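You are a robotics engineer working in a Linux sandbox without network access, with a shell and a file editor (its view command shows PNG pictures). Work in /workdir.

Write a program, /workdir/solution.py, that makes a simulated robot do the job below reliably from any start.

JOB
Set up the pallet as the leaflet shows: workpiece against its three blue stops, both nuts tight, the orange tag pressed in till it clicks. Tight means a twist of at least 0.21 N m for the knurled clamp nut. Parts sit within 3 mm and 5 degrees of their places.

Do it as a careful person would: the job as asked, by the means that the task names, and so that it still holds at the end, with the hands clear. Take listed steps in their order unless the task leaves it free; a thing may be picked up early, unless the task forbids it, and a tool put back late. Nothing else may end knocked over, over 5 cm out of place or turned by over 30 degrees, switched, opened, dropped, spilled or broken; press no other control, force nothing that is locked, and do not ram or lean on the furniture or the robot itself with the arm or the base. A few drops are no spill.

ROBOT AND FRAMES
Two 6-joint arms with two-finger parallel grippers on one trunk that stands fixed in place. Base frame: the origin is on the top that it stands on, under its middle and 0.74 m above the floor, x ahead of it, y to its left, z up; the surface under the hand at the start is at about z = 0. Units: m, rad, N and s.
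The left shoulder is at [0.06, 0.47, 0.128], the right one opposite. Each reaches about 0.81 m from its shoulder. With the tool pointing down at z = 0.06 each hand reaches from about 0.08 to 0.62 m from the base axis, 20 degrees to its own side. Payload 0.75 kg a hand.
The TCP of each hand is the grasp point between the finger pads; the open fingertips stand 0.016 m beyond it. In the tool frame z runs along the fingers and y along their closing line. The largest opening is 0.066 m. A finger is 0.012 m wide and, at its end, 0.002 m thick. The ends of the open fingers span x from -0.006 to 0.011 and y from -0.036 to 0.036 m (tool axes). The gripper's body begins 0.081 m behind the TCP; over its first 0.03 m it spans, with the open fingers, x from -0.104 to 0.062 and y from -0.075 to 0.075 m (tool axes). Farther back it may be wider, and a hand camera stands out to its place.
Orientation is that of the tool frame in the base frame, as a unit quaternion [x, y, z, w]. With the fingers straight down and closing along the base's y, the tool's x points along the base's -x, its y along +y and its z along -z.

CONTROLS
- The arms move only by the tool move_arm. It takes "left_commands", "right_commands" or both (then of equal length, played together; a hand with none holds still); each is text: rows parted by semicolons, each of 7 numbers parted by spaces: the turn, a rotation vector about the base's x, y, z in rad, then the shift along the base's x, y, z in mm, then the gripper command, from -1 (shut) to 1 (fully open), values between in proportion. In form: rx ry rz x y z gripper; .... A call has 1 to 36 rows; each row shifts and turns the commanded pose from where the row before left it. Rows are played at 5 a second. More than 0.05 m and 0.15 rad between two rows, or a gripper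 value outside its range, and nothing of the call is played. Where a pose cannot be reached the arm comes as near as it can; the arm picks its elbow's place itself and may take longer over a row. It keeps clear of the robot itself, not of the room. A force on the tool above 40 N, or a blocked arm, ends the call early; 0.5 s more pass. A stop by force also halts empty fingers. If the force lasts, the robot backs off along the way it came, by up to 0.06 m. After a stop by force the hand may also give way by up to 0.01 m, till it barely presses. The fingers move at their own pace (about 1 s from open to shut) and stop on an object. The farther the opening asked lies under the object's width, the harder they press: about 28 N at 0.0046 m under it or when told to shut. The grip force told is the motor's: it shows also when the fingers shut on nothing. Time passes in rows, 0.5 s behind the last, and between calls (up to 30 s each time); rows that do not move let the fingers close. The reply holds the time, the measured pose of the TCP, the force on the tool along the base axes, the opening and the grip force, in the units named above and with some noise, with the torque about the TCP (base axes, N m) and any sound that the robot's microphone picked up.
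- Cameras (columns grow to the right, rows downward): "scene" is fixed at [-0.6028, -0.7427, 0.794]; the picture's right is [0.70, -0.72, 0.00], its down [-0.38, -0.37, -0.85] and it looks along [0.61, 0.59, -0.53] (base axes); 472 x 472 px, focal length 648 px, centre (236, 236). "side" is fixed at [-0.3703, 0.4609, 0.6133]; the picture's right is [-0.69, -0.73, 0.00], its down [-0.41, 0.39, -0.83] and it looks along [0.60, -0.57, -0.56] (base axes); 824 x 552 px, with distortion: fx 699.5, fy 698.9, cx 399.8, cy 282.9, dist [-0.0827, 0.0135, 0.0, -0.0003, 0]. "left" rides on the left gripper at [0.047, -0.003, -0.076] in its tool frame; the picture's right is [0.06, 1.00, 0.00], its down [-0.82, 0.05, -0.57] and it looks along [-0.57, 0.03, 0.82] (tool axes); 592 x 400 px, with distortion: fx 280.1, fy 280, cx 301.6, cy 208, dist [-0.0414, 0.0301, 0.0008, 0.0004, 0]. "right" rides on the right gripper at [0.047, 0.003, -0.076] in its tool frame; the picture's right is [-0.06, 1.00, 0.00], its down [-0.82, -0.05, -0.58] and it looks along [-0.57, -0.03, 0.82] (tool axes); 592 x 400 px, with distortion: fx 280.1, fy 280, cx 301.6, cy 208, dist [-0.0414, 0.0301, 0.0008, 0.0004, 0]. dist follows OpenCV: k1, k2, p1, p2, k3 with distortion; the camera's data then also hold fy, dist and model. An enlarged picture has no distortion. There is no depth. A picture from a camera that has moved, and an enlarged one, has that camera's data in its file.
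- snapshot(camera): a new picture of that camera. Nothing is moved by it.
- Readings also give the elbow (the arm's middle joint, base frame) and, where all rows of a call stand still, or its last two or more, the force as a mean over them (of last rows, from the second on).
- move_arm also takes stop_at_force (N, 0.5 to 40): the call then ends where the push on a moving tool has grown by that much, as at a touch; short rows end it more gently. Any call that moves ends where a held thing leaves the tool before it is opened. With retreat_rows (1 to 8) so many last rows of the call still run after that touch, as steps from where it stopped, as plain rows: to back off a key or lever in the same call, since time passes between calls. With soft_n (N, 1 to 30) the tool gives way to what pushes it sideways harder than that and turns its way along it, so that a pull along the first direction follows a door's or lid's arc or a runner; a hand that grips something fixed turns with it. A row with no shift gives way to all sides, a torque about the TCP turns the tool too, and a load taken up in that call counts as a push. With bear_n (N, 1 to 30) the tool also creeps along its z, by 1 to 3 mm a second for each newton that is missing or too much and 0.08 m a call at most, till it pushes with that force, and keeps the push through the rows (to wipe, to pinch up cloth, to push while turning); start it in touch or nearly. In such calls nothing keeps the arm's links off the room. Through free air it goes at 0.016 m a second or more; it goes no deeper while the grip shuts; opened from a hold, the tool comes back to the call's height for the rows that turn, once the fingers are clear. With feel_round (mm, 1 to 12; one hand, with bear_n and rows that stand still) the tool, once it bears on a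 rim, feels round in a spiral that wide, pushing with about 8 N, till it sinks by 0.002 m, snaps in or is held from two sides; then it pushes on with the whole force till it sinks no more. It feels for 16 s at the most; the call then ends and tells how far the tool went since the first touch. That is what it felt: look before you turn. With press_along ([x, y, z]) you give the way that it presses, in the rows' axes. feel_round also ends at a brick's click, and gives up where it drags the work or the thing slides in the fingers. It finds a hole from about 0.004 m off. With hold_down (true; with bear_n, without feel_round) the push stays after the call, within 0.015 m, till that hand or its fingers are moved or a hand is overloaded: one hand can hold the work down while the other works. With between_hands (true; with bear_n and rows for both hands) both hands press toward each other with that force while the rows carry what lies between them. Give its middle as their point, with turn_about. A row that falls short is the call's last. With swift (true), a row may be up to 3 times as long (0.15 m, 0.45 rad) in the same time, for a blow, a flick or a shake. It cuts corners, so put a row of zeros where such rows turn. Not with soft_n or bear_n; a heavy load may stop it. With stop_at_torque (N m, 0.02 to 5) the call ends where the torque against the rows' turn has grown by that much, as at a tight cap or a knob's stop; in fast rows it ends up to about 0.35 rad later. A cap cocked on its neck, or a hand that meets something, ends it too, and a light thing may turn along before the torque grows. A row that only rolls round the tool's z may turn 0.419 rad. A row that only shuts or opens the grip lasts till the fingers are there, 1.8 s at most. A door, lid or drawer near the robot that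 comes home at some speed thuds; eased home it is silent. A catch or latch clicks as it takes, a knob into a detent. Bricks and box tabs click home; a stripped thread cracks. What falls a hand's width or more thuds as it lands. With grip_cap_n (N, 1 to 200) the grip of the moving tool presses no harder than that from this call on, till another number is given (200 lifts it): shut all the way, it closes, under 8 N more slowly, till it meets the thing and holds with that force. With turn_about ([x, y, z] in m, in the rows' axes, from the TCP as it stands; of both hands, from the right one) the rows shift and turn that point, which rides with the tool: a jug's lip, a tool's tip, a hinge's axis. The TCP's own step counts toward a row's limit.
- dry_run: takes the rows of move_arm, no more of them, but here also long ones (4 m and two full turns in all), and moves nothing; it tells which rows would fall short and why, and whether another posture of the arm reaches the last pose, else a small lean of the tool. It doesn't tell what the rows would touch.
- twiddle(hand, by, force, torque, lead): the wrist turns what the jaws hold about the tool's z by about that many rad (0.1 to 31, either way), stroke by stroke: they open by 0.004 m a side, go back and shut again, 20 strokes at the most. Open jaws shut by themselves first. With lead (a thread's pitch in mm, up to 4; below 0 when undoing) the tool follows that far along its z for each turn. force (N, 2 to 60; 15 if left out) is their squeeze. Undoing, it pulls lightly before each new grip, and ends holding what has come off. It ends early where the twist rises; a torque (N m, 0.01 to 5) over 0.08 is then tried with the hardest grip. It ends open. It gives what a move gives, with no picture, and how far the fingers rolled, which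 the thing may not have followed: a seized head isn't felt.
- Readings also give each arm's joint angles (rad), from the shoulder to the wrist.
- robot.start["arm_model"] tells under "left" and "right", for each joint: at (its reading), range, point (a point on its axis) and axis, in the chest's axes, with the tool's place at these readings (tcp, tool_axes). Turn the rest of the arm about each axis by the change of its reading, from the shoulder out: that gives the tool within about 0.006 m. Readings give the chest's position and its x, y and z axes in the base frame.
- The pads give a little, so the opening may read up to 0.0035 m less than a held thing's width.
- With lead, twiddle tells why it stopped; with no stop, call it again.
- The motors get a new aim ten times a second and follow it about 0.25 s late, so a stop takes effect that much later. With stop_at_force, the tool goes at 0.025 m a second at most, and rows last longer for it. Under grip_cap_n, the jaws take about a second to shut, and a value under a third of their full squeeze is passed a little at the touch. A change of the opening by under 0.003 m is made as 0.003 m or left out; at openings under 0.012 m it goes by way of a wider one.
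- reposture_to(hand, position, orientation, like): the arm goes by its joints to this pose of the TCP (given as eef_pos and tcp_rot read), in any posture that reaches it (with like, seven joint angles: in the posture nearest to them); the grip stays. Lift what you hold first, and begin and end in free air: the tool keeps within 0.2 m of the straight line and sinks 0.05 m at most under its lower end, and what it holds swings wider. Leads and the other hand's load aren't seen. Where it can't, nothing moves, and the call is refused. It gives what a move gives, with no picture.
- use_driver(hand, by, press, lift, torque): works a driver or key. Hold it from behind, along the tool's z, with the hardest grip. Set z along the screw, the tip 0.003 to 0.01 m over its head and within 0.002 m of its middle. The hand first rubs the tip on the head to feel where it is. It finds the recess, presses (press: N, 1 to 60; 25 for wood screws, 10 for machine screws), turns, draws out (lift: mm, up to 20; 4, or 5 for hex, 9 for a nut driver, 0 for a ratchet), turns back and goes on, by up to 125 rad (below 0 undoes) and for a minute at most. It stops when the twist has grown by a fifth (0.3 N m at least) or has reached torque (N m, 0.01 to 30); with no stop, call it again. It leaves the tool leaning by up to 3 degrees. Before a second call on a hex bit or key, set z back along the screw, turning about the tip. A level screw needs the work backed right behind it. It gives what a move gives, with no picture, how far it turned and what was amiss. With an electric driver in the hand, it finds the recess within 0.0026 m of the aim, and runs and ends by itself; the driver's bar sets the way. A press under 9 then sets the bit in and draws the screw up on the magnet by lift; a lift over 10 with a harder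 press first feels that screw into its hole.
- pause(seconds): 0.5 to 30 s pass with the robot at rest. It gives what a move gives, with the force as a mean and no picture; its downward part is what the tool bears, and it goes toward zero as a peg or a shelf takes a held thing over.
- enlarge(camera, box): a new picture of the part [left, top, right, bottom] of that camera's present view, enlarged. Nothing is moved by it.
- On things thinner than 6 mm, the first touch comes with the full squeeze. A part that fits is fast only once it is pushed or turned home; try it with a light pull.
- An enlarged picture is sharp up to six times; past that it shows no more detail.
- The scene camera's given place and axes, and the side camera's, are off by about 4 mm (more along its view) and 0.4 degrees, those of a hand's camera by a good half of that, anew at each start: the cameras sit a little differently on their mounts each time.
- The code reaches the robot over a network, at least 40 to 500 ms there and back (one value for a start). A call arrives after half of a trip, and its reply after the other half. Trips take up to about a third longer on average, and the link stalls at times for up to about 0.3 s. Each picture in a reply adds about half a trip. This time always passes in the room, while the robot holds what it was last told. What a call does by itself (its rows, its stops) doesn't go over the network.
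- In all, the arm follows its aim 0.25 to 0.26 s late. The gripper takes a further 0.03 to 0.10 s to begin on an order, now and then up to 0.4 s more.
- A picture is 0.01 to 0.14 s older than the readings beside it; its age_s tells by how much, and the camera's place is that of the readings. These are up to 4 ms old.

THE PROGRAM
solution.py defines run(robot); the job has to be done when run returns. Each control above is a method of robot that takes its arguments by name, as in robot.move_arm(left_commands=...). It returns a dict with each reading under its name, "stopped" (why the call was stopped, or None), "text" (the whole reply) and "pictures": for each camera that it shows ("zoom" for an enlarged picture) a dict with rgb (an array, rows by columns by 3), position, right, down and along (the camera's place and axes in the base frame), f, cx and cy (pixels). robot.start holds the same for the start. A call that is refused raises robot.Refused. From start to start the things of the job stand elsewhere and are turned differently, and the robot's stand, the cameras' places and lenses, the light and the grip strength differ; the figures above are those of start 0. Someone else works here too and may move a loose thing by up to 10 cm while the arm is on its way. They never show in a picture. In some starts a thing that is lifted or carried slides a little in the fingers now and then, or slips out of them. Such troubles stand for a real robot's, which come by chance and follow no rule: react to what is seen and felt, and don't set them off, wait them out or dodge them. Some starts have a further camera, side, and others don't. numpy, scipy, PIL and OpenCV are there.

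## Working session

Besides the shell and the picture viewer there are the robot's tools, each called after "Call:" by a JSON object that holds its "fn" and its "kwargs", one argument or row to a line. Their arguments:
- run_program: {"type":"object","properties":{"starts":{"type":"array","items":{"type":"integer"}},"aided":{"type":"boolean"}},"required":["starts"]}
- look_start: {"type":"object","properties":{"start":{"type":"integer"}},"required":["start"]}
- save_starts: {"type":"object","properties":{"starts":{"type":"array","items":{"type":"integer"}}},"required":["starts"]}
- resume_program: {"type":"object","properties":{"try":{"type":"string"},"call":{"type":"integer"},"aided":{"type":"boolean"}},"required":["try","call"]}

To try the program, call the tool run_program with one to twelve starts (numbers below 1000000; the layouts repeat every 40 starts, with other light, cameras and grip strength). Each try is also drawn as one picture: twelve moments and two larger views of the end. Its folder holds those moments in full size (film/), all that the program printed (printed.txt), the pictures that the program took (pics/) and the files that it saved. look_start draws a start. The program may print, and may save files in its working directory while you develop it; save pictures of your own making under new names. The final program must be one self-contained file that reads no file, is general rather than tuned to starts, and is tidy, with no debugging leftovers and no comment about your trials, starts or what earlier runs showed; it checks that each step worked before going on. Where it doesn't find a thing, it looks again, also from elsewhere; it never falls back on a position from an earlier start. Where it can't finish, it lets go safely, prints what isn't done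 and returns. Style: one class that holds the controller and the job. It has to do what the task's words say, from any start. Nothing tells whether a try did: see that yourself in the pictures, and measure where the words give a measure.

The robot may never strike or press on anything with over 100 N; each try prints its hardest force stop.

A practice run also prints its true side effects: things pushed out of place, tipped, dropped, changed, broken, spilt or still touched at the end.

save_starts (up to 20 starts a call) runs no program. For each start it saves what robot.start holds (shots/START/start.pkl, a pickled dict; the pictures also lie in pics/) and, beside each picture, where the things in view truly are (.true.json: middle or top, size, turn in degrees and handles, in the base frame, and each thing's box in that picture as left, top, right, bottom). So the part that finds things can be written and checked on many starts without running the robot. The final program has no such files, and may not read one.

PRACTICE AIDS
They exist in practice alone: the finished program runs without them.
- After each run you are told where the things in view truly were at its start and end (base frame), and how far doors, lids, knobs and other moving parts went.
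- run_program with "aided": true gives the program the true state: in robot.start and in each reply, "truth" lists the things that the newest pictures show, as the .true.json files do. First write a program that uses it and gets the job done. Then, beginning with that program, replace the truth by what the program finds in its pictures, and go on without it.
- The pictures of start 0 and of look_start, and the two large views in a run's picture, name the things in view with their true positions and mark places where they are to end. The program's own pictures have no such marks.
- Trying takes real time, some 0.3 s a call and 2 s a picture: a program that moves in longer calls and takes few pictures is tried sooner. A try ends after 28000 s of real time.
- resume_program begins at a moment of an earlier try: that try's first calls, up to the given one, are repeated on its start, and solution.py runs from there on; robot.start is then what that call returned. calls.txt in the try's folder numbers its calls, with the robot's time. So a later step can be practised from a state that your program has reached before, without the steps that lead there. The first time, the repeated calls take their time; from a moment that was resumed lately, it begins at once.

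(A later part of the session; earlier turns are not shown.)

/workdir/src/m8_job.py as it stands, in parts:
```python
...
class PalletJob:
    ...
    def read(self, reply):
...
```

Call:
{"fn": "run_program", "kwargs": {
  "starts": [40,41,42,43,44,45,46,47,48,49,50,51]
}}

```text
start 40: the program ran to its end; ended at 1054 s after 786 calls; force stops 0; side effects: none; picture: runs/047_start40/film.png
truly, at the start (base frame, m): grid pallet middle [0.188, -0.051, 0.047], turned 0.0 degrees; rest pad middle [0.28, 0.134, 0.013], turned 37.0 degrees; rest pad middle [0.072, 0.181, 0.013], turned 180.0 degrees; rest pad middle [0.106, 0.129, 0.022], turned -90.0 degrees; stop pin middle [0.28, 0.241, 0.022], turned 133.0 degrees; stop pin middle [0.197, 0.098, 0.022], turned 7.0 degrees; stop pin middle [0.073, 0.129, 0.022], turned -91.0 degrees; heel post middle [0.244, 0.221, 0.038], turned -90.0 degrees; heel post middle [0.244, 0.175, 0.038], turned -90.0 degrees; datum ball middle [0.152, 0.221, 0.031], turned -90.0 degrees; datum ball middle [0.152, 0.175, 0.031], turned -90.0 degrees; aluminium workpiece middle [0.228, -0.285, 0.025], turned -126.0 degrees; strap clamp middle [0.135, -0.217, 0.019], turned -99.0 degrees; thick washer middle [0.072, -0.175, 0.023], turned -99.0 degrees; strap clamp middle [0.129, -0.257, 0.019], turned -99.0 degrees; thick washer middle [0.056, -0.277, 0.023], turned -99.0 degrees
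truly, at the end (base frame, m): grid pallet middle [0.188, -0.051, 0.047], turned 0.0 degrees; rest pad middle [0.188, -0.021, 0.026], turned -167.0 degrees; rest pad middle [0.158, -0.051, 0.025], turned 93.0 degrees; rest pad middle [0.218, -0.051, 0.025], turned -135.0 degrees; stop pin middle [0.159, 0.009, 0.035], turned -13.0 degrees; stop pin middle [0.128, -0.021, 0.035], turned 112.0 degrees; stop pin middle [0.218, 0.009, 0.035], turned 94.0 degrees; heel post middle [0.157, -0.111, 0.042], turned 85.0 degrees; heel post middle [0.218, -0.111, 0.042], turned 66.0 degrees; datum ball middle [0.098, -0.111, 0.035], turned 86.0 degrees; datum ball middle [0.278, 0.008, 0.035], turned 14.0 degrees; aluminium workpiece middle [0.185, -0.028, 0.05], turned -1.0 degrees; strap clamp middle [0.218, -0.082, 0.068], turned 0.0 degrees; thick washer middle [0.218, -0.081, 0.077], turned -19.0 degrees; strap clamp middle [0.157, -0.082, 0.068], turned 1.0 degrees; thick washer middle [0.157, -0.081, 0.077], turned -31.0 degrees
carry out: the rest pad won't go in
The pallet is set up.

start 41: the program ran to its end; ended at 1126 s after 799 calls; force stops 0; side effects: none; picture: runs/047_start41/film.png
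truly, at the start (base frame, m): grid pallet middle [0.145, -0.04, 0.047], turned -90.0 degrees; rest pad middle [0.14, 0.254, 0.013], turned 175.0 degrees; rest pad middle [0.106, 0.175, 0.022], turned -90.0 degrees; rest pad middle [0.106, 0.129, 0.022], turned -90.0 degrees; stop pin middle [0.278, 0.215, 0.022], turned 4.0 degrees; stop pin middle [0.203, 0.097, 0.022], turned 154.0 degrees; stop pin middle [0.198, 0.129, 0.031], turned -90.0 degrees; heel post middle [0.237, 0.287, 0.009], turned -179.0 degrees; heel post middle [0.244, 0.175, 0.038], turned -90.0 degrees; datum ball middle [0.152, 0.221, 0.031], turned -90.0 degrees; datum ball middle [0.152, 0.175, 0.031], turned -90.0 degrees; aluminium workpiece middle [0.246, -0.303, 0.025], turned -104.0 degrees; strap clamp middle [0.155, -0.26, 0.019], turned -104.0 degrees; thick washer middle [0.096, -0.212, 0.023], turned -104.0 degrees; strap clamp middle [0.146, -0.298, 0.019], turned -104.0 degrees; thick washer middle [0.071, -0.313, 0.023], turned -104.0 degrees
truly, at the end (base frame, m): grid pallet middle [0.145, -0.04, 0.047], turned -90.0 degrees; rest pad middle [0.145, -0.07, 0.025], turned -87.0 degrees; rest pad middle [0.145, -0.01, 0.025], turned 170.0 degrees; rest pad middle [0.175, -0.04, 0.026], turned 171.0 degrees; stop pin middle [0.205, -0.07, 0.035], turned 101.0 degrees; stop pin middle [0.175, 0.021, 0.035], turned -12.0 degrees; stop pin middle [0.205, -0.01, 0.035], turned 11.0 degrees; heel post middle [0.085, -0.01, 0.042], turned 157.0 degrees; heel post middle [0.085, -0.07, 0.042], turned 175.0 degrees; datum ball middle [0.085, 0.05, 0.035], turned 51.0 degrees; datum ball middle [0.205, -0.13, 0.035], turned 130.0 degrees; aluminium workpiece middle [0.168, -0.037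, 0.05], turned -90.0 degrees; strap clamp middle [0.114, -0.07, 0.068], turned -90.0 degrees; thick washer middle [0.115, -0.07, 0.077], turned 30.0 degrees; strap clamp middle [0.114, -0.009, 0.068], turned -90.0 degrees; thick washer middle [0.115, -0.01, 0.077], turned 133.0 degrees
carry out: the heel post is not where it was
The pallet is set up.

start 42: the program ran to its end; ended at 1302 s after 857 calls; force stops 0; side effects: none; picture: runs/047_start42/film.png
truly, at the start (base frame, m): grid pallet middle [0.145, -0.04, 0.047], turned -90.0 degrees; rest pad middle [0.122, 0.253, 0.013], turned -2.0 degrees; rest pad middle [0.106, 0.175, 0.022], turned -90.0 degrees; rest pad middle [0.106, 0.129, 0.022], turned -90.0 degrees; stop pin middle [0.198, 0.221, 0.031], turned -90.0 degrees; stop pin middle [0.245, 0.072, 0.008], turned -180.0 degrees; stop pin middle [0.198, 0.129, 0.031], turned -90.0 degrees; heel post middle [0.31, 0.226, 0.009], turned -91.0 degrees; heel post middle [0.244, 0.175, 0.038], turned -90.0 degrees; datum ball middle [0.152, 0.221, 0.031], turned -90.0 degrees; datum ball middle [0.152, 0.175, 0.031], turned -90.0 degrees; aluminium workpiece middle [0.266, -0.267, 0.025], turned -97.0 degrees; strap clamp middle [0.17, -0.235, 0.019], turned -97.0 degrees; thick washer middle [0.106, -0.195, 0.023], turned -97.0 degrees; strap clamp middle [0.196, -0.323, 0.019], turned -1.0 degrees; thick washer middle [0.093, -0.299, 0.023], turned -97.0 degrees
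truly, at the end (base frame, m): grid pallet middle [0.145, -0.04, 0.047], turned -90.0 degrees; rest pad middle [0.145, -0.07, 0.025], turned -120.0 degrees; rest pad middle [0.145, -0.01, 0.025], turned -173.0 degrees; rest pad middle [0.175, -0.04, 0.026], turned 162.0 degrees; stop pin middle [0.205, -0.07, 0.035], turned 87.0 degrees; stop pin middle [0.175, 0.021, 0.035], turned -12.0 degrees; stop pin middle [0.205, -0.01, 0.035], turned 33.0 degrees; heel post middle [0.085, -0.01, 0.042], turned -165.0 degrees; heel post middle [0.085, -0.07, 0.042], turned -164.0 degrees; datum ball middle [0.085, 0.05, 0.035], turned 35.0 degrees; datum ball middle [0.205, -0.13, 0.035], turned 135.0 degrees; aluminium workpiece middle [0.168, -0.037, 0.05], turned -91.0 degrees; strap clamp middle [0.114, -0.009, 0.068], turned -90.0 degrees; thick washer middle [0.115, -0.069, 0.077], turned -28.0 degrees; strap clamp middle [0.113, -0.07, 0.068], turned -90.0 degrees; thick washer middle [0.115, -0.01, 0.077], turned -119.0 degrees
The pallet is set up.

start 43: the program ran to its end; ended at 1163 s after 854 calls; force stops 0; side effects: none; picture: runs/047_start43/film.png
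truly, at the start (base frame, m): grid pallet middle [0.145, -0.04, 0.047], turned -90.0 degrees; rest pad middle [0.106, 0.221, 0.022], turned -90.0 degrees; rest pad middle [0.106, 0.175, 0.022], turned -90.0 degrees; rest pad middle [0.106, 0.129, 0.022], turned -90.0 degrees; stop pin middle [0.168, 0.255, 0.022], turned 176.0 degrees; stop pin middle [0.23, 0.098, 0.022], turned 161.0 degrees; stop pin middle [0.186, 0.089, 0.018], turned 50.0 degrees; heel post middle [0.28, 0.134, 0.03], turned 109.0 degrees; heel post middle [0.244, 0.175, 0.038], turned -90.0 degrees; datum ball middle [0.152, 0.221, 0.031], turned -90.0 degrees; datum ball middle [0.073, 0.145, 0.022], turned -98.0 degrees; aluminium workpiece middle [0.257, -0.279, 0.025], turned -97.0 degrees; strap clamp middle [0.161, -0.247, 0.019], turned -97.0 degrees; thick washer middle [0.096, -0.207, 0.023], turned -97.0 degrees; strap clamp middle [0.156, -0.287, 0.019], turned -97.0 degrees; thick washer middle [0.084, -0.31, 0.023], turned -97.0 degrees
truly, at the end (base frame, m): grid pallet middle [0.145, -0.04, 0.047], turned -90.0 degrees; rest pad middle [0.145, -0.07, 0.025], turned 166.0 degrees; rest pad middle [0.145, -0.01, 0.025], turned 146.0 degrees; rest pad middle [0.175, -0.04, 0.026], turned 123.0 degrees; stop pin middle [0.205, -0.07, 0.035], turned 56.0 degrees; stop pin middle [0.205, -0.01, 0.035], turned 11.0 degrees; stop pin middle [0.175, 0.02, 0.035], turned 11.0 degrees; heel post middle [0.085, -0.07, 0.042], turned -31.0 degrees; heel post middle [0.085, -0.01, 0.042], turned 25.0 degrees; datum ball middle [0.205, -0.13, 0.035], turned 39.0 degrees; datum ball middle [0.085, 0.05, 0.035], turned -134.0 degrees; aluminium workpiece middle [0.168, -0.037, 0.05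], turned -90.0 degrees; strap clamp middle [0.114, -0.069, 0.068], turned -90.0 degrees; thick washer middle [0.115, -0.07, 0.077], turned 70.0 degrees; strap clamp middle [0.114, -0.01, 0.068], turned -91.0 degrees; thick washer middle [0.115, -0.009, 0.077], turned 178.0 degrees
carry out: the datum ball is not to be made out in the fingers
carry out: the datum ball is not to be made out in the fingers
recover: left arm: stopped in row 17 (left hand): the held thing left the tool; the commanded pose is now the measured one
carry out: the datum ball has slipped out
The pallet is set up.

start 44: the program ran to its end; ended at 1509 s after 955 calls; force stops 0; side effects: none; picture: runs/047_start44/film.png
truly, at the start (base frame, m): grid pallet middle [0.145, -0.04, 0.047], turned -90.0 degrees; rest pad middle [0.106, 0.221, 0.022], turned -90.0 degrees; rest pad middle [0.106, 0.175, 0.022], turned -90.0 degrees; rest pad middle [0.026, 0.123, 0.013], turned 51.0 degrees; stop pin middle [0.198, 0.221, 0.031], turned -90.0 degrees; stop pin middle [0.198, 0.175, 0.031], turned -90.0 degrees; stop pin middle [0.238, 0.081, 0.008], turned -159.0 degrees; heel post middle [0.177, 0.255, 0.03], turned 144.0 degrees; heel post middle [0.244, 0.175, 0.038], turned -90.0 degrees; datum ball middle [0.152, 0.221, 0.031], turned -90.0 degrees; datum ball middle [0.152, 0.175, 0.031], turned -90.0 degrees; aluminium workpiece middle [0.243, -0.265, 0.025], turned -113.0 degrees; strap clamp middle [0.139, -0.249, 0.019], turned -99.0 degrees; thick washer middle [0.076, -0.206, 0.023], turned -99.0 degrees; strap clamp middle [0.133, -0.288, 0.019], turned -99.0 degrees; thick washer middle [0.06, -0.309, 0.023], turned -99.0 degrees
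truly, at the end (base frame, m): grid pallet middle [0.145, -0.04, 0.047], turned -90.0 degrees; rest pad middle [0.145, -0.01, 0.025], turned 11.0 degrees; rest pad middle [0.175, -0.04, 0.026], turned 117.0 degrees; rest pad middle [0.145, -0.07, 0.025], turned 50.0 degrees; stop pin middle [0.205, -0.07, 0.035], turned 56.0 degrees; stop pin middle [0.205, -0.01, 0.035], turned 34.0 degrees; stop pin middle [0.175, 0.02, 0.035], turned 158.0 degrees; heel post middle [0.085, -0.01, 0.042], turned -152.0 degrees; heel post middle [0.085, -0.07, 0.042], turned -177.0 degrees; datum ball middle [0.085, 0.05, 0.035], turned -72.0 degrees; datum ball middle [0.205, -0.13, 0.035], turned 130.0 degrees; aluminium workpiece middle [0.168, -0.038, 0.05], turned -90.0 degrees; strap clamp middle [0.114, -0.07, 0.068], turned -90.0 degrees; thick washer middle [0.115, -0.07, 0.077], turned 136.0 degrees; strap clamp middle [0.114, -0.01, 0.068], turned -90.0 degrees; thick washer middle [0.115, -0.01, 0.077], turned 155.0 degrees
carry out: left arm: stopped in row 6 (left hand): the held thing left the tool; the commanded pose is now the measured one
recover: the stop pin has slipped out
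carry out: left arm: stopped in row 5 (left hand): the held thing left the tool; the commanded pose is now the measured one
recover: the datum ball has slipped out
The pallet is set up.

start 45: the program ran to its end; ended at 1594 s after 890 calls; force stops 0; side effects: none; picture: runs/047_start45/film.png
truly, at the start (base frame, m): grid pallet middle [0.145, -0.04, 0.047], turned -90.0 degrees; rest pad middle [0.089, 0.255, 0.013], turned 17.0 degrees; rest pad middle [0.052, 0.145, 0.01], turned 86.0 degrees; rest pad middle [0.106, 0.129, 0.022], turned -90.0 degrees; stop pin middle [0.278, 0.185, 0.022], turned 138.0 degrees; stop pin middle [0.198, 0.175, 0.031], turned -90.0 degrees; stop pin middle [0.072, 0.106, 0.022], turned -99.0 degrees; heel post middle [0.308, 0.227, 0.009], turned 84.0 degrees; heel post middle [0.244, 0.175, 0.038], turned -90.0 degrees; datum ball middle [0.113, 0.097, 0.022], turned -2.0 degrees; datum ball middle [0.211, 0.091, 0.008], turned -121.0 degrees; aluminium workpiece middle [0.19, -0.265, 0.025], turned -92.0 degrees; strap clamp middle [0.091, -0.242, 0.019], turned -92.0 degrees; thick washer middle [0.023, -0.208, 0.023], turned -92.0 degrees; strap clamp middle [0.09, -0.282, 0.019], turned -92.0 degrees; thick washer middle [0.02, -0.312, 0.023], turned -92.0 degrees
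truly, at the end (base frame, m): grid pallet middle [0.145, -0.04, 0.047], turned -90.0 degrees; rest pad middle [0.145, -0.01, 0.025], turned 119.0 degrees; rest pad middle [0.145, -0.07, 0.025], turned -100.0 degrees; rest pad middle [0.175, -0.04, 0.026], turned 142.0 degrees; stop pin middle [0.175, 0.02, 0.035], turned -176.0 degrees; stop pin middle [0.205, -0.07, 0.035], turned 101.0 degrees; stop pin middle [0.205, -0.01, 0.035], turned 124.0 degrees; heel post middle [0.085, -0.01, 0.042], turned 25.0 degrees; heel post middle [0.085, -0.07, 0.042], turned -140.0 degrees; datum ball middle [0.205, -0.13, 0.035], turned -133.0 degrees; datum ball middle [0.085, 0.05, 0.035], turned -122.0 degrees; aluminium workpiece middle [0.168, -0.038, 0.05], turned -90.0 degrees; strap clamp middle [0.114, -0.07, 0.068], turned -90.0 degrees; thick washer middle [0.115, -0.07, 0.077], turned 108.0 degrees; strap clamp middle [0.114, -0.009, 0.068], turned -90.0 degrees; thick washer middle [0.115, -0.009, 0.077], turned -176.0 degrees
carry out: the heel post is not where it was
carry out: the tag is not where it was
The pallet is set up.

start 46: the program ran to its end; ended at 1153 s after 785 calls; force stops 0; side effects: none; picture: runs/047_start46/film.png
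truly, at the start (base frame, m): grid pallet middle [0.145, -0.04, 0.047], turned -90.0 degrees; rest pad middle [0.286, 0.057, 0.013], turned 5.0 degrees; rest pad middle [0.106, 0.175, 0.022], turned -90.0 degrees; rest pad middle [0.106, 0.129, 0.022], turned -90.0 degrees; stop pin middle [0.279, 0.153, 0.022], turned 96.0 degrees; stop pin middle [0.198, 0.175, 0.031], turned -90.0 degrees; stop pin middle [0.198, 0.129, 0.031], turned -90.0 degrees; heel post middle [0.208, 0.255, 0.03], turned -95.0 degrees; heel post middle [0.244, 0.175, 0.038], turned -90.0 degrees; datum ball middle [0.152, 0.221, 0.031], turned -90.0 degrees; datum ball middle [0.152, 0.175, 0.031], turned -90.0 degrees; aluminium workpiece middle [0.244, -0.247, 0.025], turned -80.0 degrees; strap clamp middle [0.143, -0.244, 0.019], turned -80.0 degrees; thick washer middle [0.07, -0.224, 0.023], turned -80.0 degrees; strap clamp middle [0.15, -0.283, 0.019], turned -80.0 degrees; thick washer middle [0.087, -0.326, 0.023], turned -80.0 degrees
truly, at the end (base frame, m): grid pallet middle [0.145, -0.04, 0.047], turned -90.0 degrees; rest pad middle [0.145, -0.07, 0.025], turned -96.0 degrees; rest pad middle [0.145, -0.01, 0.025], turned 172.0 degrees; rest pad middle [0.175, -0.04, 0.026], turned 73.0 degrees; stop pin middle [0.175, 0.02, 0.035], turned -149.0 degrees; stop pin middle [0.205, -0.07, 0.035], turned 34.0 degrees; stop pin middle [0.205, -0.01, 0.035], turned -11.0 degrees; heel post middle [0.085, -0.01, 0.042], turned 81.0 degrees; heel post middle [0.085, -0.07, 0.042], turned -168.0 degrees; datum ball middle [0.085, 0.05, 0.035], turned -76.0 degrees; datum ball middle [0.205, -0.13, 0.035], turned 123.0 degrees; aluminium workpiece middle [0.168, -0.038, 0.05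], turned -90.0 degrees; strap clamp middle [0.113, -0.07, 0.068], turned -90.0 degrees; thick washer middle [0.115, -0.07, 0.077], turned 144.0 degrees; strap clamp middle [0.114, -0.009, 0.068], turned -90.0 degrees; thick washer middle [0.115, -0.01, 0.077], turned 144.0 degrees
carry out: the washer has swung in the fingers
The pallet is set up.

start 47: the program ran to its end; ended at 1388 s after 884 calls; force stops 0; side effects: none; picture: runs/047_start47/film.png
truly, at the start (base frame, m): grid pallet middle [0.145, -0.04, 0.047], turned -90.0 degrees; rest pad middle [0.03, 0.224, 0.013], turned -10.0 degrees; rest pad middle [0.027, 0.118, 0.013], turned 84.0 degrees; rest pad middle [0.106, 0.129, 0.022], turned -90.0 degrees; stop pin middle [0.146, 0.271, 0.008], turned -3.0 degrees; stop pin middle [0.198, 0.175, 0.031], turned -90.0 degrees; stop pin middle [0.198, 0.129, 0.031], turned -90.0 degrees; heel post middle [0.244, 0.221, 0.038], turned -90.0 degrees; heel post middle [0.244, 0.175, 0.038], turned -90.0 degrees; datum ball middle [0.277, 0.101, 0.022], turned -102.0 degrees; datum ball middle [0.152, 0.175, 0.031], turned -90.0 degrees; aluminium workpiece middle [0.263, -0.282, 0.025], turned -102.0 degrees; strap clamp middle [0.171, -0.241, 0.019], turned -102.0 degrees; thick washer middle [0.11, -0.195, 0.023], turned -102.0 degrees; strap clamp middle [0.162, -0.28, 0.019], turned -102.0 degrees; thick washer middle [0.088, -0.297, 0.023], turned -102.0 degrees
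truly, at the end (base frame, m): grid pallet middle [0.145, -0.04, 0.047], turned -90.0 degrees; rest pad middle [0.145, -0.07, 0.025], turned -127.0 degrees; rest pad middle [0.145, -0.01, 0.025], turned 15.0 degrees; rest pad middle [0.175, -0.04, 0.026], turned 113.0 degrees; stop pin middle [0.175, 0.02, 0.035], turned 25.0 degrees; stop pin middle [0.205, -0.07, 0.035], turned 56.0 degrees; stop pin middle [0.205, -0.01, 0.035], turned 33.0 degrees; heel post middle [0.085, -0.01, 0.042], turned -48.0 degrees; heel post middle [0.085, -0.07, 0.042], turned 173.0 degrees; datum ball middle [0.205, -0.13, 0.035], turned 23.0 degrees; datum ball middle [0.085, 0.05, 0.035], turned 56.0 degrees; aluminium workpiece middle [0.168, -0.037, 0.05], turned -91.0 degrees; strap clamp middle [0.114, -0.07, 0.068], turned -90.0 degrees; thick washer middle [0.115, -0.07, 0.077], turned 141.0 degrees; strap clamp middle [0.114, -0.009, 0.068], turned -90.0 degrees; thick washer middle [0.115, -0.01, 0.077], turned 146.0 degrees
carry out: right arm: stopped in row 5 (right hand): the held thing left the tool; the commanded pose is now the measured one
recover: the strap has slipped out
carry out: right arm: stopped in row 6 (right hand): the held thing left the tool; the commanded pose is now the measured one
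recover: the nut has slipped out
The pallet is set up.

start 48: the program ran to its end; ended at 1242 s after 829 calls; force stops 0; side effects: none; picture: runs/047_start48/film.png
truly, at the start (base frame, m): grid pallet middle [0.145, -0.04, 0.047], turned -90.0 degrees; rest pad middle [0.077, 0.293, 0.013], turned 105.0 degrees; rest pad middle [0.106, 0.175, 0.022], turned -90.0 degrees; rest pad middle [0.108, 0.084, 0.01], turned -4.0 degrees; stop pin middle [0.28, 0.221, 0.022], turned -112.0 degrees; stop pin middle [0.198, 0.175, 0.031], turned -90.0 degrees; stop pin middle [0.072, 0.14, 0.022], turned -24.0 degrees; heel post middle [0.244, 0.221, 0.038], turned -90.0 degrees; heel post middle [0.244, 0.175, 0.038], turned -90.0 degrees; datum ball middle [0.152, 0.221, 0.031], turned -90.0 degrees; datum ball middle [0.152, 0.175, 0.031], turned -90.0 degrees; aluminium workpiece middle [0.271, -0.27, 0.025], turned -96.0 degrees; strap clamp middle [0.175, -0.239, 0.019], turned -96.0 degrees; thick washer middle [0.109, -0.2, 0.023], turned -96.0 degrees; strap clamp middle [0.17, -0.279, 0.019], turned -96.0 degrees; thick washer middle [0.098, -0.303, 0.023], turned -96.0 degrees
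truly, at the end (base frame, m): grid pallet middle [0.145, -0.04, 0.047], turned -90.0 degrees; rest pad middle [0.145, -0.01, 0.025], turned -126.0 degrees; rest pad middle [0.175, -0.04, 0.026], turned 57.0 degrees; rest pad middle [0.145, -0.07, 0.025], turned 83.0 degrees; stop pin middle [0.175, 0.02, 0.035], turned 56.0 degrees; stop pin middle [0.205, -0.01, 0.035], turned 50.0 degrees; stop pin middle [0.205, -0.07, 0.035], turned -101.0 degrees; heel post middle [0.085, -0.01, 0.042], turned -179.0 degrees; heel post middle [0.085, -0.07, 0.042], turned 172.0 degrees; datum ball middle [0.085, 0.05, 0.035], turned -42.0 degrees; datum ball middle [0.205, -0.13, 0.035], turned 43.0 degrees; aluminium workpiece middle [0.168, -0.037, 0.05], turned -90.0 degrees; strap clamp middle [0.113, -0.07, 0.068], turned -90.0 degrees; thick washer middle [0.115, -0.07, 0.077], turned -114.0 degrees; strap clamp middle [0.114, -0.01, 0.068], turned -91.0 degrees; thick washer middle [0.115, -0.009, 0.077], turned 143.0 degrees
The pallet is set up.

start 49: the program ran to its end; ended at 1375 s after 816 calls; force stops 0; side effects: none; picture: runs/047_start49/film.png
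truly, at the start (base frame, m): grid pallet middle [0.186, -0.066, 0.047], turned 3.0 degrees; rest pad middle [0.07, 0.114, 0.013], turned 33.0 degrees; rest pad middle [0.106, 0.175, 0.022], turned -90.0 degrees; rest pad middle [0.106, 0.129, 0.022], turned -90.0 degrees; stop pin middle [0.2, 0.255, 0.022], turned 77.0 degrees; stop pin middle [0.198, 0.175, 0.031], turned -90.0 degrees; stop pin middle [0.198, 0.129, 0.031], turned -90.0 degrees; heel post middle [0.244, 0.221, 0.038], turned -90.0 degrees; heel post middle [0.244, 0.175, 0.038], turned -90.0 degrees; datum ball middle [0.152, 0.175, 0.031], turned -90.0 degrees; aluminium workpiece middle [0.23, -0.277, 0.025], turned -97.0 degrees; strap clamp middle [0.135, -0.245, 0.019], turned -97.0 degrees; thick washer middle [0.07, -0.204, 0.023], turned -97.0 degrees; strap clamp middle [0.13, -0.284, 0.019], turned -97.0 degrees; thick washer middle [0.057, -0.308, 0.023], turned -97.0 degrees; knurled clamp nut middle [0.173, -0.199, 0.022], turned 153.0 degrees
truly, at the end (base frame, m): grid pallet middle [0.186, -0.066, 0.047], turned 3.0 degrees; rest pad middle [0.184, -0.036, 0.026], turned -179.0 degrees; rest pad middle [0.216, -0.065, 0.025], turned -112.0 degrees; rest pad middle [0.156, -0.068, 0.025], turned -94.0 degrees; stop pin middle [0.124, -0.039, 0.035], turned -144.0 degrees; stop pin middle [0.213, -0.004, 0.035], turned 145.0 degrees; stop pin middle [0.153, -0.007, 0.035], turned 14.0 degrees; heel post middle [0.159, -0.127, 0.042], turned 86.0 degrees; heel post middle [0.219, -0.125, 0.042], turned -30.0 degrees; datum ball middle [0.099, -0.131, 0.035], turned 161.0 degrees; datum ball middle [0.273, -0.001, 0.035], turned 21.0 degrees; aluminium workpiece middle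 [0.182, -0.044, 0.05], turned 2.0 degrees; strap clamp middle [0.217, -0.096, 0.068], turned 3.0 degrees; thick washer middle [0.217, -0.095, 0.077], turned -97.0 degrees; strap clamp middle [0.157, -0.099, 0.068], turned 4.0 degrees; thick washer middle [0.157, -0.097, 0.077], turned -57.0 degrees
carry out: right arm: stopped in row 7 (right hand): the held thing left the tool; the commanded pose is now the measured one
recover: the strap has slipped out
carry out: no way to fit the tag as it was held
carry out: the tag is not where it was
The pallet is set up.

start 50: the program ran to its end; ended at 1046 s after 761 calls; force stops 0; side effects: none; picture: runs/047_start50/film.png
truly, at the start (base frame, m): grid pallet middle [0.145, -0.04, 0.047], turned -90.0 degrees; rest pad middle [0.071, 0.241, 0.013], turned -107.0 degrees; rest pad middle [0.106, 0.175, 0.022], turned -90.0 degrees; rest pad middle [0.106, 0.129, 0.022], turned -90.0 degrees; stop pin middle [0.277, 0.244, 0.022], turned 45.0 degrees; stop pin middle [0.198, 0.175, 0.031], turned -90.0 degrees; stop pin middle [0.198, 0.129, 0.031], turned -90.0 degrees; heel post middle [0.244, 0.221, 0.038], turned -90.0 degrees; heel post middle [0.244, 0.175, 0.038], turned -90.0 degrees; datum ball middle [0.177, 0.253, 0.022], turned 138.0 degrees; datum ball middle [0.152, 0.175, 0.031], turned -90.0 degrees; aluminium workpiece middle [0.211, -0.298, 0.025], turned 101.0 degrees; strap clamp middle [0.108, -0.255, 0.019], turned -87.0 degrees; thick washer middle [0.038, -0.227, 0.023], turned -87.0 degrees; strap clamp middle [0.11, -0.295, 0.019], turned -87.0 degrees; thick washer middle [0.043, -0.331, 0.023], turned -87.0 degrees
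truly, at the end (base frame, m): grid pallet middle [0.145, -0.04, 0.047], turned -90.0 degrees; rest pad middle [0.145, -0.07, 0.025], turned -32.0 degrees; rest pad middle [0.145, -0.01, 0.025], turned 163.0 degrees; rest pad middle [0.175, -0.04, 0.026], turned 31.0 degrees; stop pin middle [0.175, 0.021, 0.035], turned 123.0 degrees; stop pin middle [0.205, -0.07, 0.035], turned 123.0 degrees; stop pin middle [0.205, -0.01, 0.035], turned 56.0 degrees; heel post middle [0.085, -0.01, 0.042], turned -28.0 degrees; heel post middle [0.085, -0.07, 0.042], turned -166.0 degrees; datum ball middle [0.085, 0.05, 0.035], turned -79.0 degrees; datum ball middle [0.205, -0.13, 0.035], turned 139.0 degrees; aluminium workpiece middle [0.168, -0.037, 0.05], turned -90.0 degrees; strap clamp middle [0.114, -0.01, 0.068], turned -90.0 degrees; thick washer middle [0.115, -0.069, 0.077], turned 17.0 degrees; strap clamp middle [0.114, -0.07, 0.068], turned -90.0 degrees; thick washer middle [0.115, -0.01, 0.077], turned 135.0 degrees
The pallet is set up.

start 51: the program ran to its end; ended at 1173 s after 824 calls; force stops 0; side effects: none; picture: runs/047_start51/film.png
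truly, at the start (base frame, m): grid pallet middle [0.145, -0.04, 0.047], turned -90.0 degrees; rest pad middle [0.106, 0.221, 0.022], turned -90.0 degrees; rest pad middle [0.106, 0.175, 0.022], turned -90.0 degrees; rest pad middle [0.248, 0.05, 0.013], turned -121.0 degrees; stop pin middle [0.278, 0.164, 0.022], turned -158.0 degrees; stop pin middle [0.198, 0.175, 0.031], turned -90.0 degrees; stop pin middle [0.198, 0.129, 0.031], turned -90.0 degrees; heel post middle [0.171, 0.255, 0.03], turned -56.0 degrees; heel post middle [0.244, 0.175, 0.038], turned -90.0 degrees; datum ball middle [0.152, 0.221, 0.031], turned -90.0 degrees; datum ball middle [0.152, 0.175, 0.031], turned -90.0 degrees; aluminium workpiece middle [0.249, -0.257, 0.025], turned -90.0 degrees; strap clamp middle [0.15, -0.237, 0.019], turned -90.0 degrees; thick washer middle [0.081, -0.206, 0.023], turned -90.0 degrees; strap clamp middle [0.192, -0.321, 0.019], turned -179.0 degrees; thick washer middle [0.082, -0.31, 0.023], turned -90.0 degrees
truly, at the end (base frame, m): grid pallet middle [0.145, -0.04, 0.047], turned -90.0 degrees; rest pad middle [0.145, -0.01, 0.025], turned -35.0 degrees; rest pad middle [0.175, -0.04, 0.026], turned 144.0 degrees; rest pad middle [0.145, -0.07, 0.025], turned 132.0 degrees; stop pin middle [0.175, 0.02, 0.035], turned -110.0 degrees; stop pin middle [0.205, -0.07, 0.035], turned 74.0 degrees; stop pin middle [0.205, -0.01, 0.035], turned 55.0 degrees; heel post middle [0.085, -0.01, 0.042], turned 7.0 degrees; heel post middle [0.085, -0.07, 0.042], turned 179.0 degrees; datum ball middle [0.085, 0.05, 0.035], turned -74.0 degrees; datum ball middle [0.205, -0.13, 0.035], turned 46.0 degrees; aluminium workpiece middle [0.168, -0.038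, 0.05], turned -90.0 degrees; strap clamp middle [0.114, -0.009, 0.068], turned -90.0 degrees; thick washer middle [0.115, -0.069, 0.077], turned -168.0 degrees; strap clamp middle [0.114, -0.07, 0.068], turned -90.0 degrees; thick washer middle [0.115, -0.01, 0.077], turned -167.0 degrees
The pallet is set up.
```

```bash
cd /workdir && python3 - <<'EOF'
import re,glob
for s in range(40,52):
    L=open(f'runs/047_start{s}/trace.txt').read().splitlines()
    out=[];cur=None
    for l in L:
        w=l.split()
        if w[2]=='stroke': cur=[]; out.append((w[3],cur))
        if w[2]=='twist': cur.append(w[3])
    print(s)
    for a,c in out: print('   ',a,len(c),' '.join(c[-12:]))
    print('   ',[l[:110] for l in L if ' press ' in l or 'misfit tag' in l or 'snap' in l][-4:])
EOF
```

```text
40
    right 4 0.25 0.25 0.23 0.34
    right 5 0.12 0.14 0.22 0.32 0.34
    right 3 0.11 0.25 0.36
    ['767 t1022 misfit tag [-0.02 -0.51  0.01 -0.01  0.27  1.66]', '771 t1029 !! heard: snap', '771 t1029 press 16 [-0.75 -0.82 -0.38] [-2.5, -0.9, 19.7] heard: snap', '775 t1032 misfit tag [ 0.12 -0.6   0.   -0.05  0.07  0.3 ]']
41
    right 1 0.4
    left 5 0.18 0.2 0.21 0.3 0.37
    right 2 0.3 0.49
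    ['780 t1091 misfit tag [ 0.2   0.29 -0.01  0.21  0.1   1.6 ]', '784 t1098 !! heard: snap', '784 t1098 press 16 [-0.27 -0.28 -0.23] [1.0, 1.8, 19.7] heard: snap', '788 t1101 misfit tag [ 0.19  0.38 -0.01  0.16 -0.05  0.25]']
42
    right 5 0.26 0.24 0.14 0.24 0.39
    left 3 0.25 0.32 0.34
    right 2 0.25 0.43
    ['838 t1262 misfit tag [ 0.34  0.33  0.01  0.38 -0.13  1.5 ]', '842 t1269 !! heard: snap', '842 t1269 press 16 [-0.58 -0.43 -0.26] [2.0, 1.0, 19.1] heard: snap', '846 t1272 misfit tag [ 0.34  0.29  0.01  0.07 -0.13  0.31]']
43
    right 5 0.2 0.22 0.27 0.27 0.36
    right 4 0.23 0.32 0.32 0.38
    right 1 0.36
    ['832 t1127 misfit tag [ 0.38  0.16 -0.01 -0.13 -0.38  1.81]', '839 t1137 !! heard: snap', '839 t1137 press 16 [ 0.96  0.24 -2.63] [1.2, 0.8, 14.7] heard: snap', '843 t1140 misfit tag [ 0.38  0.16 -0.01  0.17 -0.19  0.48]']
44
    right 3 0.29 0.34 0.41
    right 3 0.27 0.33 0.36
    right 3 0.05 0.29 0.36
    ['936 t1472 misfit tag [ 0.35  0.27  0.   -0.06 -0.02  1.43]', '940 t1480 !! heard: snap', '940 t1480 press 16 [-0.31 -1.36 -1.65] [-0.8, 0.8, 17.6] heard: snap', '944 t1483 misfit tag [ 0.25  0.25  0.    0.11 -0.24  0.41]']
45
    right 6 0.3 0.32 0.19 0.13 0.33 0.39
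    left 5 0.19 0.2 0.23 0.34 0.4
    right 2 0.22 0.41
    ['871 t1554 misfit tag [ 0.26  0.34  0.    0.09 -0.06  1.41]', '875 t1563 !! heard: snap', '875 t1563 press 16 [ 0.34 -0.41 -1.59] [-1.2, 1.6, 16.4] heard: snap', '879 t1566 misfit tag [ 0.23  0.27  0.    0.14 -0.18  0.43]']
46
    right 3 0.26 0.32 0.37
    right 3 0.19 0.29 0.4
    right 4 0.2 0.14 0.17 0.36
    ['766 t1118 misfit tag [ 0.44  0.32  0.01 -0.02 -0.14  1.45]', '770 t1126 !! heard: snap', '770 t1126 press 16 [-0.28 -0.91 -1.41] [0.1, 0.9, 17.6] heard: snap', '774 t1129 misfit tag [ 0.32  0.33  0.01  0.05 -0.05  0.29]']
47
    right 6 0.19 0.22 0.32 0.32 0.34 0.36
    right 3 0.25 0.29 0.35
    right 5 0.26 0.17 0.1 0.27 0.41
    ['865 t1351 misfit tag [ 0.32  0.3  -0.   -0.02  0.03  1.58]', '869 t1358 !! heard: snap', '869 t1358 press 16 [-0.77 -1.16 -0.45] [1.3, -0.4, 18.9] heard: snap', '873 t1361 misfit tag [ 0.29  0.3  -0.    0.16 -0.12  0.42]']
48
    right 7 0.23 0.24 0.11 0.21 0.2 0.32 0.45
    right 29 0.15 0.12 0.19 0.28 0.25 0.05 0.15 0.24 0.23 0.2 0.18 0.18
    right 12 0.29 0.26 0.2 0.29 0.11 0.2 0.1 0.19 0.21 0.21 0.26 0.37
    ['810 t1206 misfit tag [ 0.38  0.29  0.01  0.18 -0.25  1.59]', '814 t1213 !! heard: snap', '814 t1213 press 16 [ 0.92 -0.81 -1.33] [0.7, 1.3, 17.6] heard: snap', '818 t1216 misfit tag [ 0.27  0.27  0.01  0.23 -0.25  0.56]']
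49
    right 8 0.18 0.3 0.34 0.29 0.21 0.21 0.27 0.42
    right 2 0.32 0.49
    right 6 0.27 0.09 0.18 0.26 0.32 0.53
    ['797 t1336 misfit tag [-0.32 -0.58  0.01  0.15  0.05  1.69]', '801 t1344 !! heard: snap', '801 t1344 press 16 [ 0.66 -0.75 -1.21] [2.0, 1.4, 18.1] heard: snap', '805 t1347 misfit tag [-0.16 -0.79  0.01 -0.11  0.1   0.56]']
50
    right 5 0.2 0.3 0.33 0.25 0.36
    left 3 0.19 0.29 0.39
    right 5 0.24 0.2 0.07 0.29 0.35
    ['742 t1011 misfit tag [ 0.37  0.26 -0.   -0.09 -0.23  1.71]', '746 t1018 !! heard: snap', '746 t1018 press 16 [-0.24 -1.47 -1.07] [0.5, 2.2, 16.4] heard: snap', '750 t1021 misfit tag [ 0.09  0.36 -0.    0.23 -0.2   0.54]']
51
    right 11 0.17 0.17 0.28 0.28 0.32 0.34 0.27 0.19 0.24 0.29 0.37
    right 9 0.1 0.15 0.25 0.33 0.23 0.09 0.16 0.23 0.37
    right 6 0.27 0.24 0.21 0.21 0.24 0.5
    ['805 t1138 misfit tag [ 0.29  0.24 -0.01  0.34 -0.07  1.62]', '809 t1144 !! heard: snap', '809 t1144 press 16 [ 0.42 -0.26 -1.17] [0.8, 1.0, 18.0] heard: snap', '813 t1148 misfit tag [ 0.4   0.23 -0.01  0.16 -0.18  0.18]']
```

View /workdir/runs/047_start49/film.png

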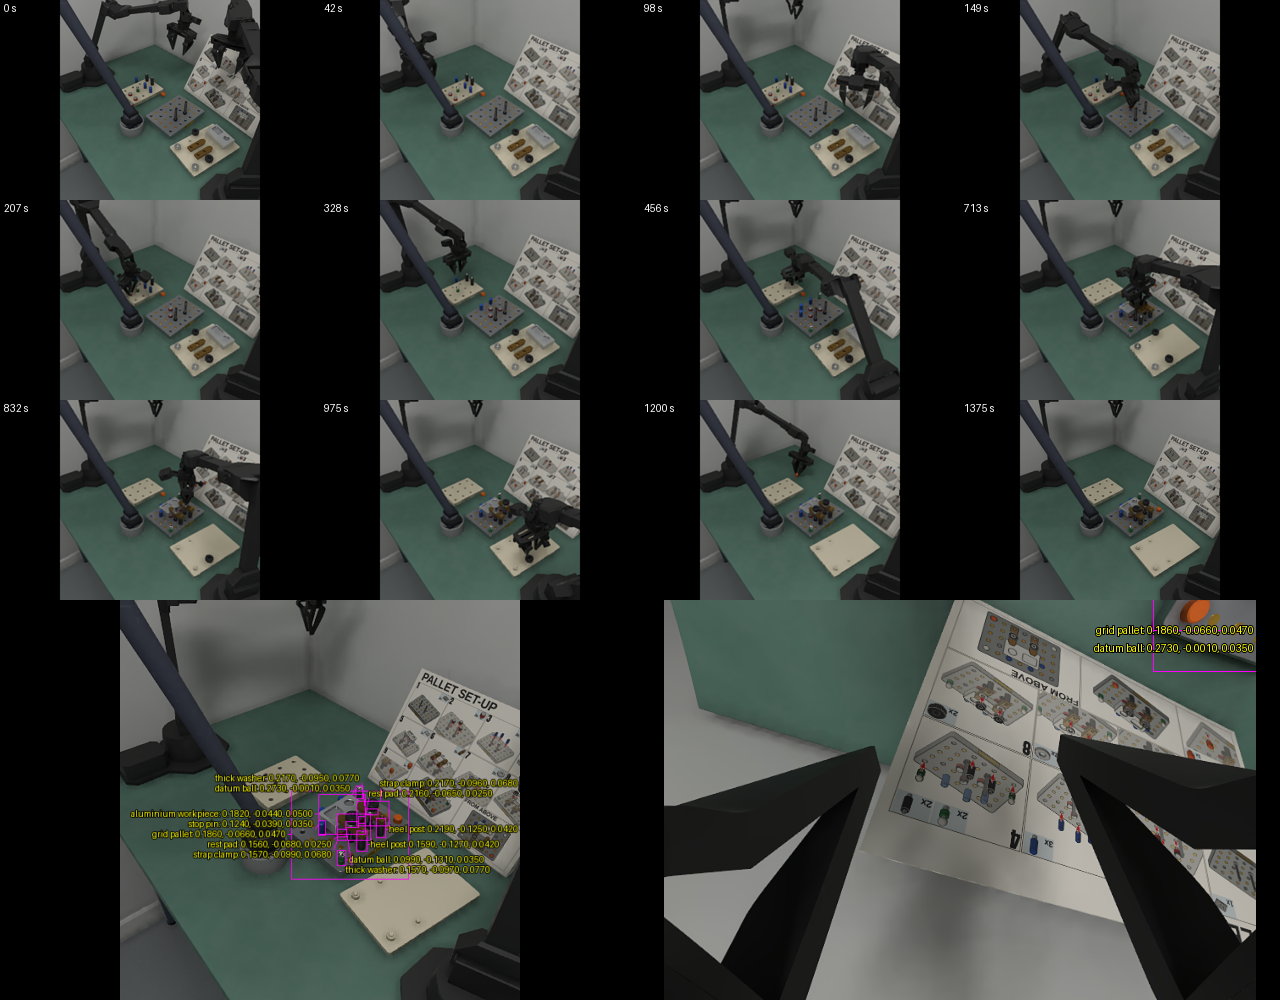

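```bash
cd /workdir && grep -E "stroke|twist|snug|misfit nut" runs/047_start48/trace.txt | cut -c1-110 | awk 'BEGIN{p=0} /twist|stroke|snug/{print} /misfit nut/{print $1,$2,"nut z",$NF}' | tail -85
```

```text
528 t812 nut z 8.78]
528 t812 stroke right 5.4
531 t815 nut z 8.73]
539 t828 nut z 8.22]
548 t843 nut z ]
557 t857 nut z 5.52]
566 t871 nut z 4.07]
574 t883 nut z 2.94]
582 t896 nut z 1.54]
590 t908 nut z 0.39]
594 t914 snug stopped in row 3 (right hand): the torque grew by the amount asked; the commanded pose is now th
595 t915 twist 0.23 -1.754 [ 1.2   0.21 -0.58] [0.0, 0.3, 1.7] 27.4
596 t916 twist 0.24 -1.654 [ 2.39  0.01 -0.48] [1.8, -0.6, -0.1] 27.7
597 t918 twist 0.11 -1.554 [ 3.69 -0.4  -0.48] [2.0, -0.6, 0.6] 27.4
598 t919 twist 0.21 -1.453 [ 5.09 -1.21 -0.37] [2.3, -2.1, -0.8] 27.1
599 t920 twist 0.2 -1.352 [ 6.3  -2.1  -0.55] [3.4, -3.3, -0.4] 27.1
600 t921 twist 0.32 -1.258 [ 7.   -3.01 -0.85] [2.4, -5.0, -0.8] 26.4
601 t922 twist 0.45 -1.159 [ 6.71 -3.91 -0.34] [2.3, -6.6, 2.9] 26.4
605 t926 nut z -0.38]
633 t961 nut z 8.49]
633 t961 stroke right 5.4
637 t971 nut z 9.26]
646 t985 nut z 8.24]
655 t999 nut z 6.97]
665 t1015 nut z 5.61]
673 t1027 nut z 4.32]
683 t1043 nut z ]
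691 t1056 nut z 1.75]
698 t1067 nut z 0.71]
702 t1073 snug stopped in row 3 (right hand): the torque grew by the amount asked; the commanded pose is now t
703 t1074 twist 0.29 -1.778 [-0.01  0.4  -0.3 ] [0.2, -0.9, 0.6] 27.4
704 t1075 twist 0.25 -1.675 [ 1.    0.51 -0.18] [0.4, 1.1, 1.3] 27.7
705 t1076 twist 0.22 -1.573 [ 2.39  0.3  -0.19] [1.1, -0.1, -2.0] 28.1
706 t1078 twist 0.14 -1.472 [ 3.59 -0.5  -0.37] [2.2, -0.8, -0.8] 27.4
707 t1079 twist 0.19 -1.372 [ 4.99 -1.2  -0.27] [1.7, -1.1, 2.7] 27.1
708 t1080 twist 0.22 -1.268 [ 6.79 -2.21 -0.56] [1.6, -3.3, 1.5] 26.4
709 t1082 twist 0.3 -1.174 [ 6.8  -2.8  -0.54] [1.3, -3.2, 2.9] 26.1
710 t1083 twist 0.05 -1.071 [ 7.41 -4.22 -0.44] [2.5, -6.0, 4.9] 25.4
715 t1087 nut z ]
717 t1090 twist 0.27 -2.598 [0.29 0.6  0.19] [2.3, -0.2, 0.5] 27.7
718 t1091 twist 0.06 -2.484 [1.29 1.61 0.01] [1.9, 0.6, -0.5] 28.1
719 t1092 twist 0.2 -2.391 [ 2.77  1.8  -0.  ] [2.7, 2.1, 0.4] 27.4
720 t1094 twist 0.24 -2.294 [3.87 2.41 0.01] [2.5, 2.2, 0.5] 27.1
721 t1095 twist 0.22 -2.188 [5.66 3.01 0.02] [2.8, 4.4, -0.4] 26.4
722 t1096 twist 0.2 -2.095 [6.55 2.59 0.1 ] [3.2, 3.1, 0.4] 25.7
723 t1097 twist 0.12 -1.988 [8.44 2.48 0.2 ] [3.8, 2.1, 1.4] 24.8
728 t1101 nut z 0.52]
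730 t1104 twist 0.25 -2.589 [0.4  0.61 0.31] [1.1, 2.1, -0.3] 27.7
731 t1105 twist 0.21 -2.49 [0.3 0.4 0.4] [1.5, 3.6, 0.9] 28.1
732 t1107 twist 0.15 -2.383 [0.01 0.21 0.41] [1.5, 2.5, 0.0] 28.1
733 t1108 twist 0.12 -2.285 [-0.29  0.    0.2 ] [0.8, 1.2, 0.6] 28.1
734 t1109 twist 0.19 -2.189 [-0.    0.21  0.2 ] [0.6, 2.6, 0.7] 27.4
735 t1110 twist 0.28 -2.088 [0.6  0.61 0.61] [2.6, 3.4, 0.3] 27.7
736 t1112 twist 0.25 -1.983 [1.5  1.12 0.43] [1.8, 1.7, -0.4] 28.1
737 t1113 twist 0.05 -1.881 [3.09 1.21 0.42] [4.1, 4.7, 0.0] 27.7
738 t1114 twist 0.15 -1.783 [4.68 1.   0.41] [3.8, 3.7, 0.2] 27.4
739 t1116 twist 0.24 -1.691 [5.58 0.6  0.42] [3.1, 4.2, 0.3] 27.1
740 t1117 twist 0.23 -1.588 [7.17 0.09 0.72] [3.5, 3.3, 0.2] 26.7
741 t1118 twist 0.2 -1.485 [ 6.08 -0.21  0.82] [2.5, 2.6, -0.6] 26.7
742 t1119 twist 0.18 -1.381 [ 6.   -1.    0.74] [3.0, 1.8, 0.1] 26.4
743 t1121 twist 0.18 -1.28 [ 7.   -1.89  0.66] [2.2, -1.2, -0.5] 25.7
747 t1124 nut z -0.82]
747 t1124 stroke right 5.4
750 t1128 nut z -0.01]
753 t1133 twist 0.29 -2.619 [ 0.58  0.6  -0.11] [0.5, 2.2, 1.9] 27.7
754 t1134 twist 0.26 -2.517 [ 1.37  1.49 -0.01] [0.3, 2.2, 3.2] 28.1
755 t1135 twist 0.2 -2.407 [ 2.57  2.22 -0.19] [1.4, 2.9, 0.3] 27.7
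756 t1136 twist 0.29 -2.309 [ 3.85  2.8  -0.21] [2.5, 4.3, 0.2] 27.1
757 t1138 twist 0.11 -2.207 [ 4.25  2.8  -0.2 ] [2.2, 3.7, 1.8] 27.4
758 t1139 twist 0.2 -2.109 [3.26 1.68 0.08] [0.6, 3.5, 3.8] 27.4
759 t1140 twist 0.1 -2.01 [3.47 1.4  0.1 ] [2.0, 3.1, 4.1] 27.4
760 t1142 twist 0.19 -1.91 [ 5.16  1.29 -0.39] [1.3, 1.3, 4.3] 26.7
761 t1143 twist 0.21 -1.815 [ 6.46  0.89 -0.1 ] [3.6, 3.1, 0.8] 26.4
762 t1144 twist 0.21 -1.714 [ 7.86  0.28 -0.19] [2.1, 0.2, 2.1] 26.1
763 t1145 twist 0.26 -1.609 [ 8.87 -0.61 -0.26] [3.2, 0.2, 4.8] 25.7
768 t1149 nut z 0.27]
771 t1154 twist 0.37 -2.596 [0.1  0.41 0.01] [1.8, 3.6, -0.4] 27.4
775 t1157 nut z -0.34]
```

```bash
cd /workdir && python3 - <<'EOF'
import pickle,numpy as np,sys
exec(open('/workdir/dev/lib2.py').read())
for s in range(40,52):
    log=pickle.load(open(f'runs/047_start{s}/log.pkl','rb'))['calls']
    back=[];free=[];g=[]
    for name,kw,r in log:
        if name!='move_arm': continue
        for arm in('left','right'):
            c=kw.get(arm+'_commands')
            if not c: continue
            rows=np.array([[float(x) for x in row.split()] for row in c.split(';')])
            tot=rows[:,:3].sum(0); q=Rotation.from_quat(r[arm+'_tcp_rot']).as_matrix()[:,2]
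            if len(rows)>8 and abs(rows[:,3:6]).max()<1e-3 and not r['stopped']:
                t=-np.dot(r[arm+'_ft_torque'],q)
                (free if tot@q>0 else back).append(t)
                if tot@q>0: g.append(r[arm+'_grip_force'])
    print(s,'free %.3f+-%.3f'%(np.mean(free),np.std(free)),'back %.3f+-%.3f'%(np.mean(back),np.std(back)),len(free),len(back),'grip',np.round(np.mean(g),1))
EOF
```

```text
40 free 0.066+-0.024 back -0.033+-0.019 14 14 grip 31.1
41 free 0.070+-0.020 back -0.023+-0.023 14 14 grip 33.0
42 free 0.058+-0.023 back -0.036+-0.029 16 16 grip 33.1
43 free 0.047+-0.021 back -0.017+-0.017 14 14 grip 31.9
44 free 0.065+-0.027 back -0.024+-0.024 14 14 grip 30.1
45 free 0.065+-0.024 back -0.036+-0.021 16 16 grip 33.0
46 free 0.054+-0.028 back -0.038+-0.021 14 14 grip 32.0
47 free 0.077+-0.019 back -0.026+-0.022 14 14 grip 31.0
48 free 0.061+-0.026 back -0.030+-0.019 14 14 grip 21.0
49 free 0.050+-0.022 back -0.025+-0.023 14 14 grip 26.9
50 free 0.067+-0.018 back -0.038+-0.016 16 16 grip 33.1
51 free 0.045+-0.013 back -0.029+-0.021 14 14 grip 23.9
```

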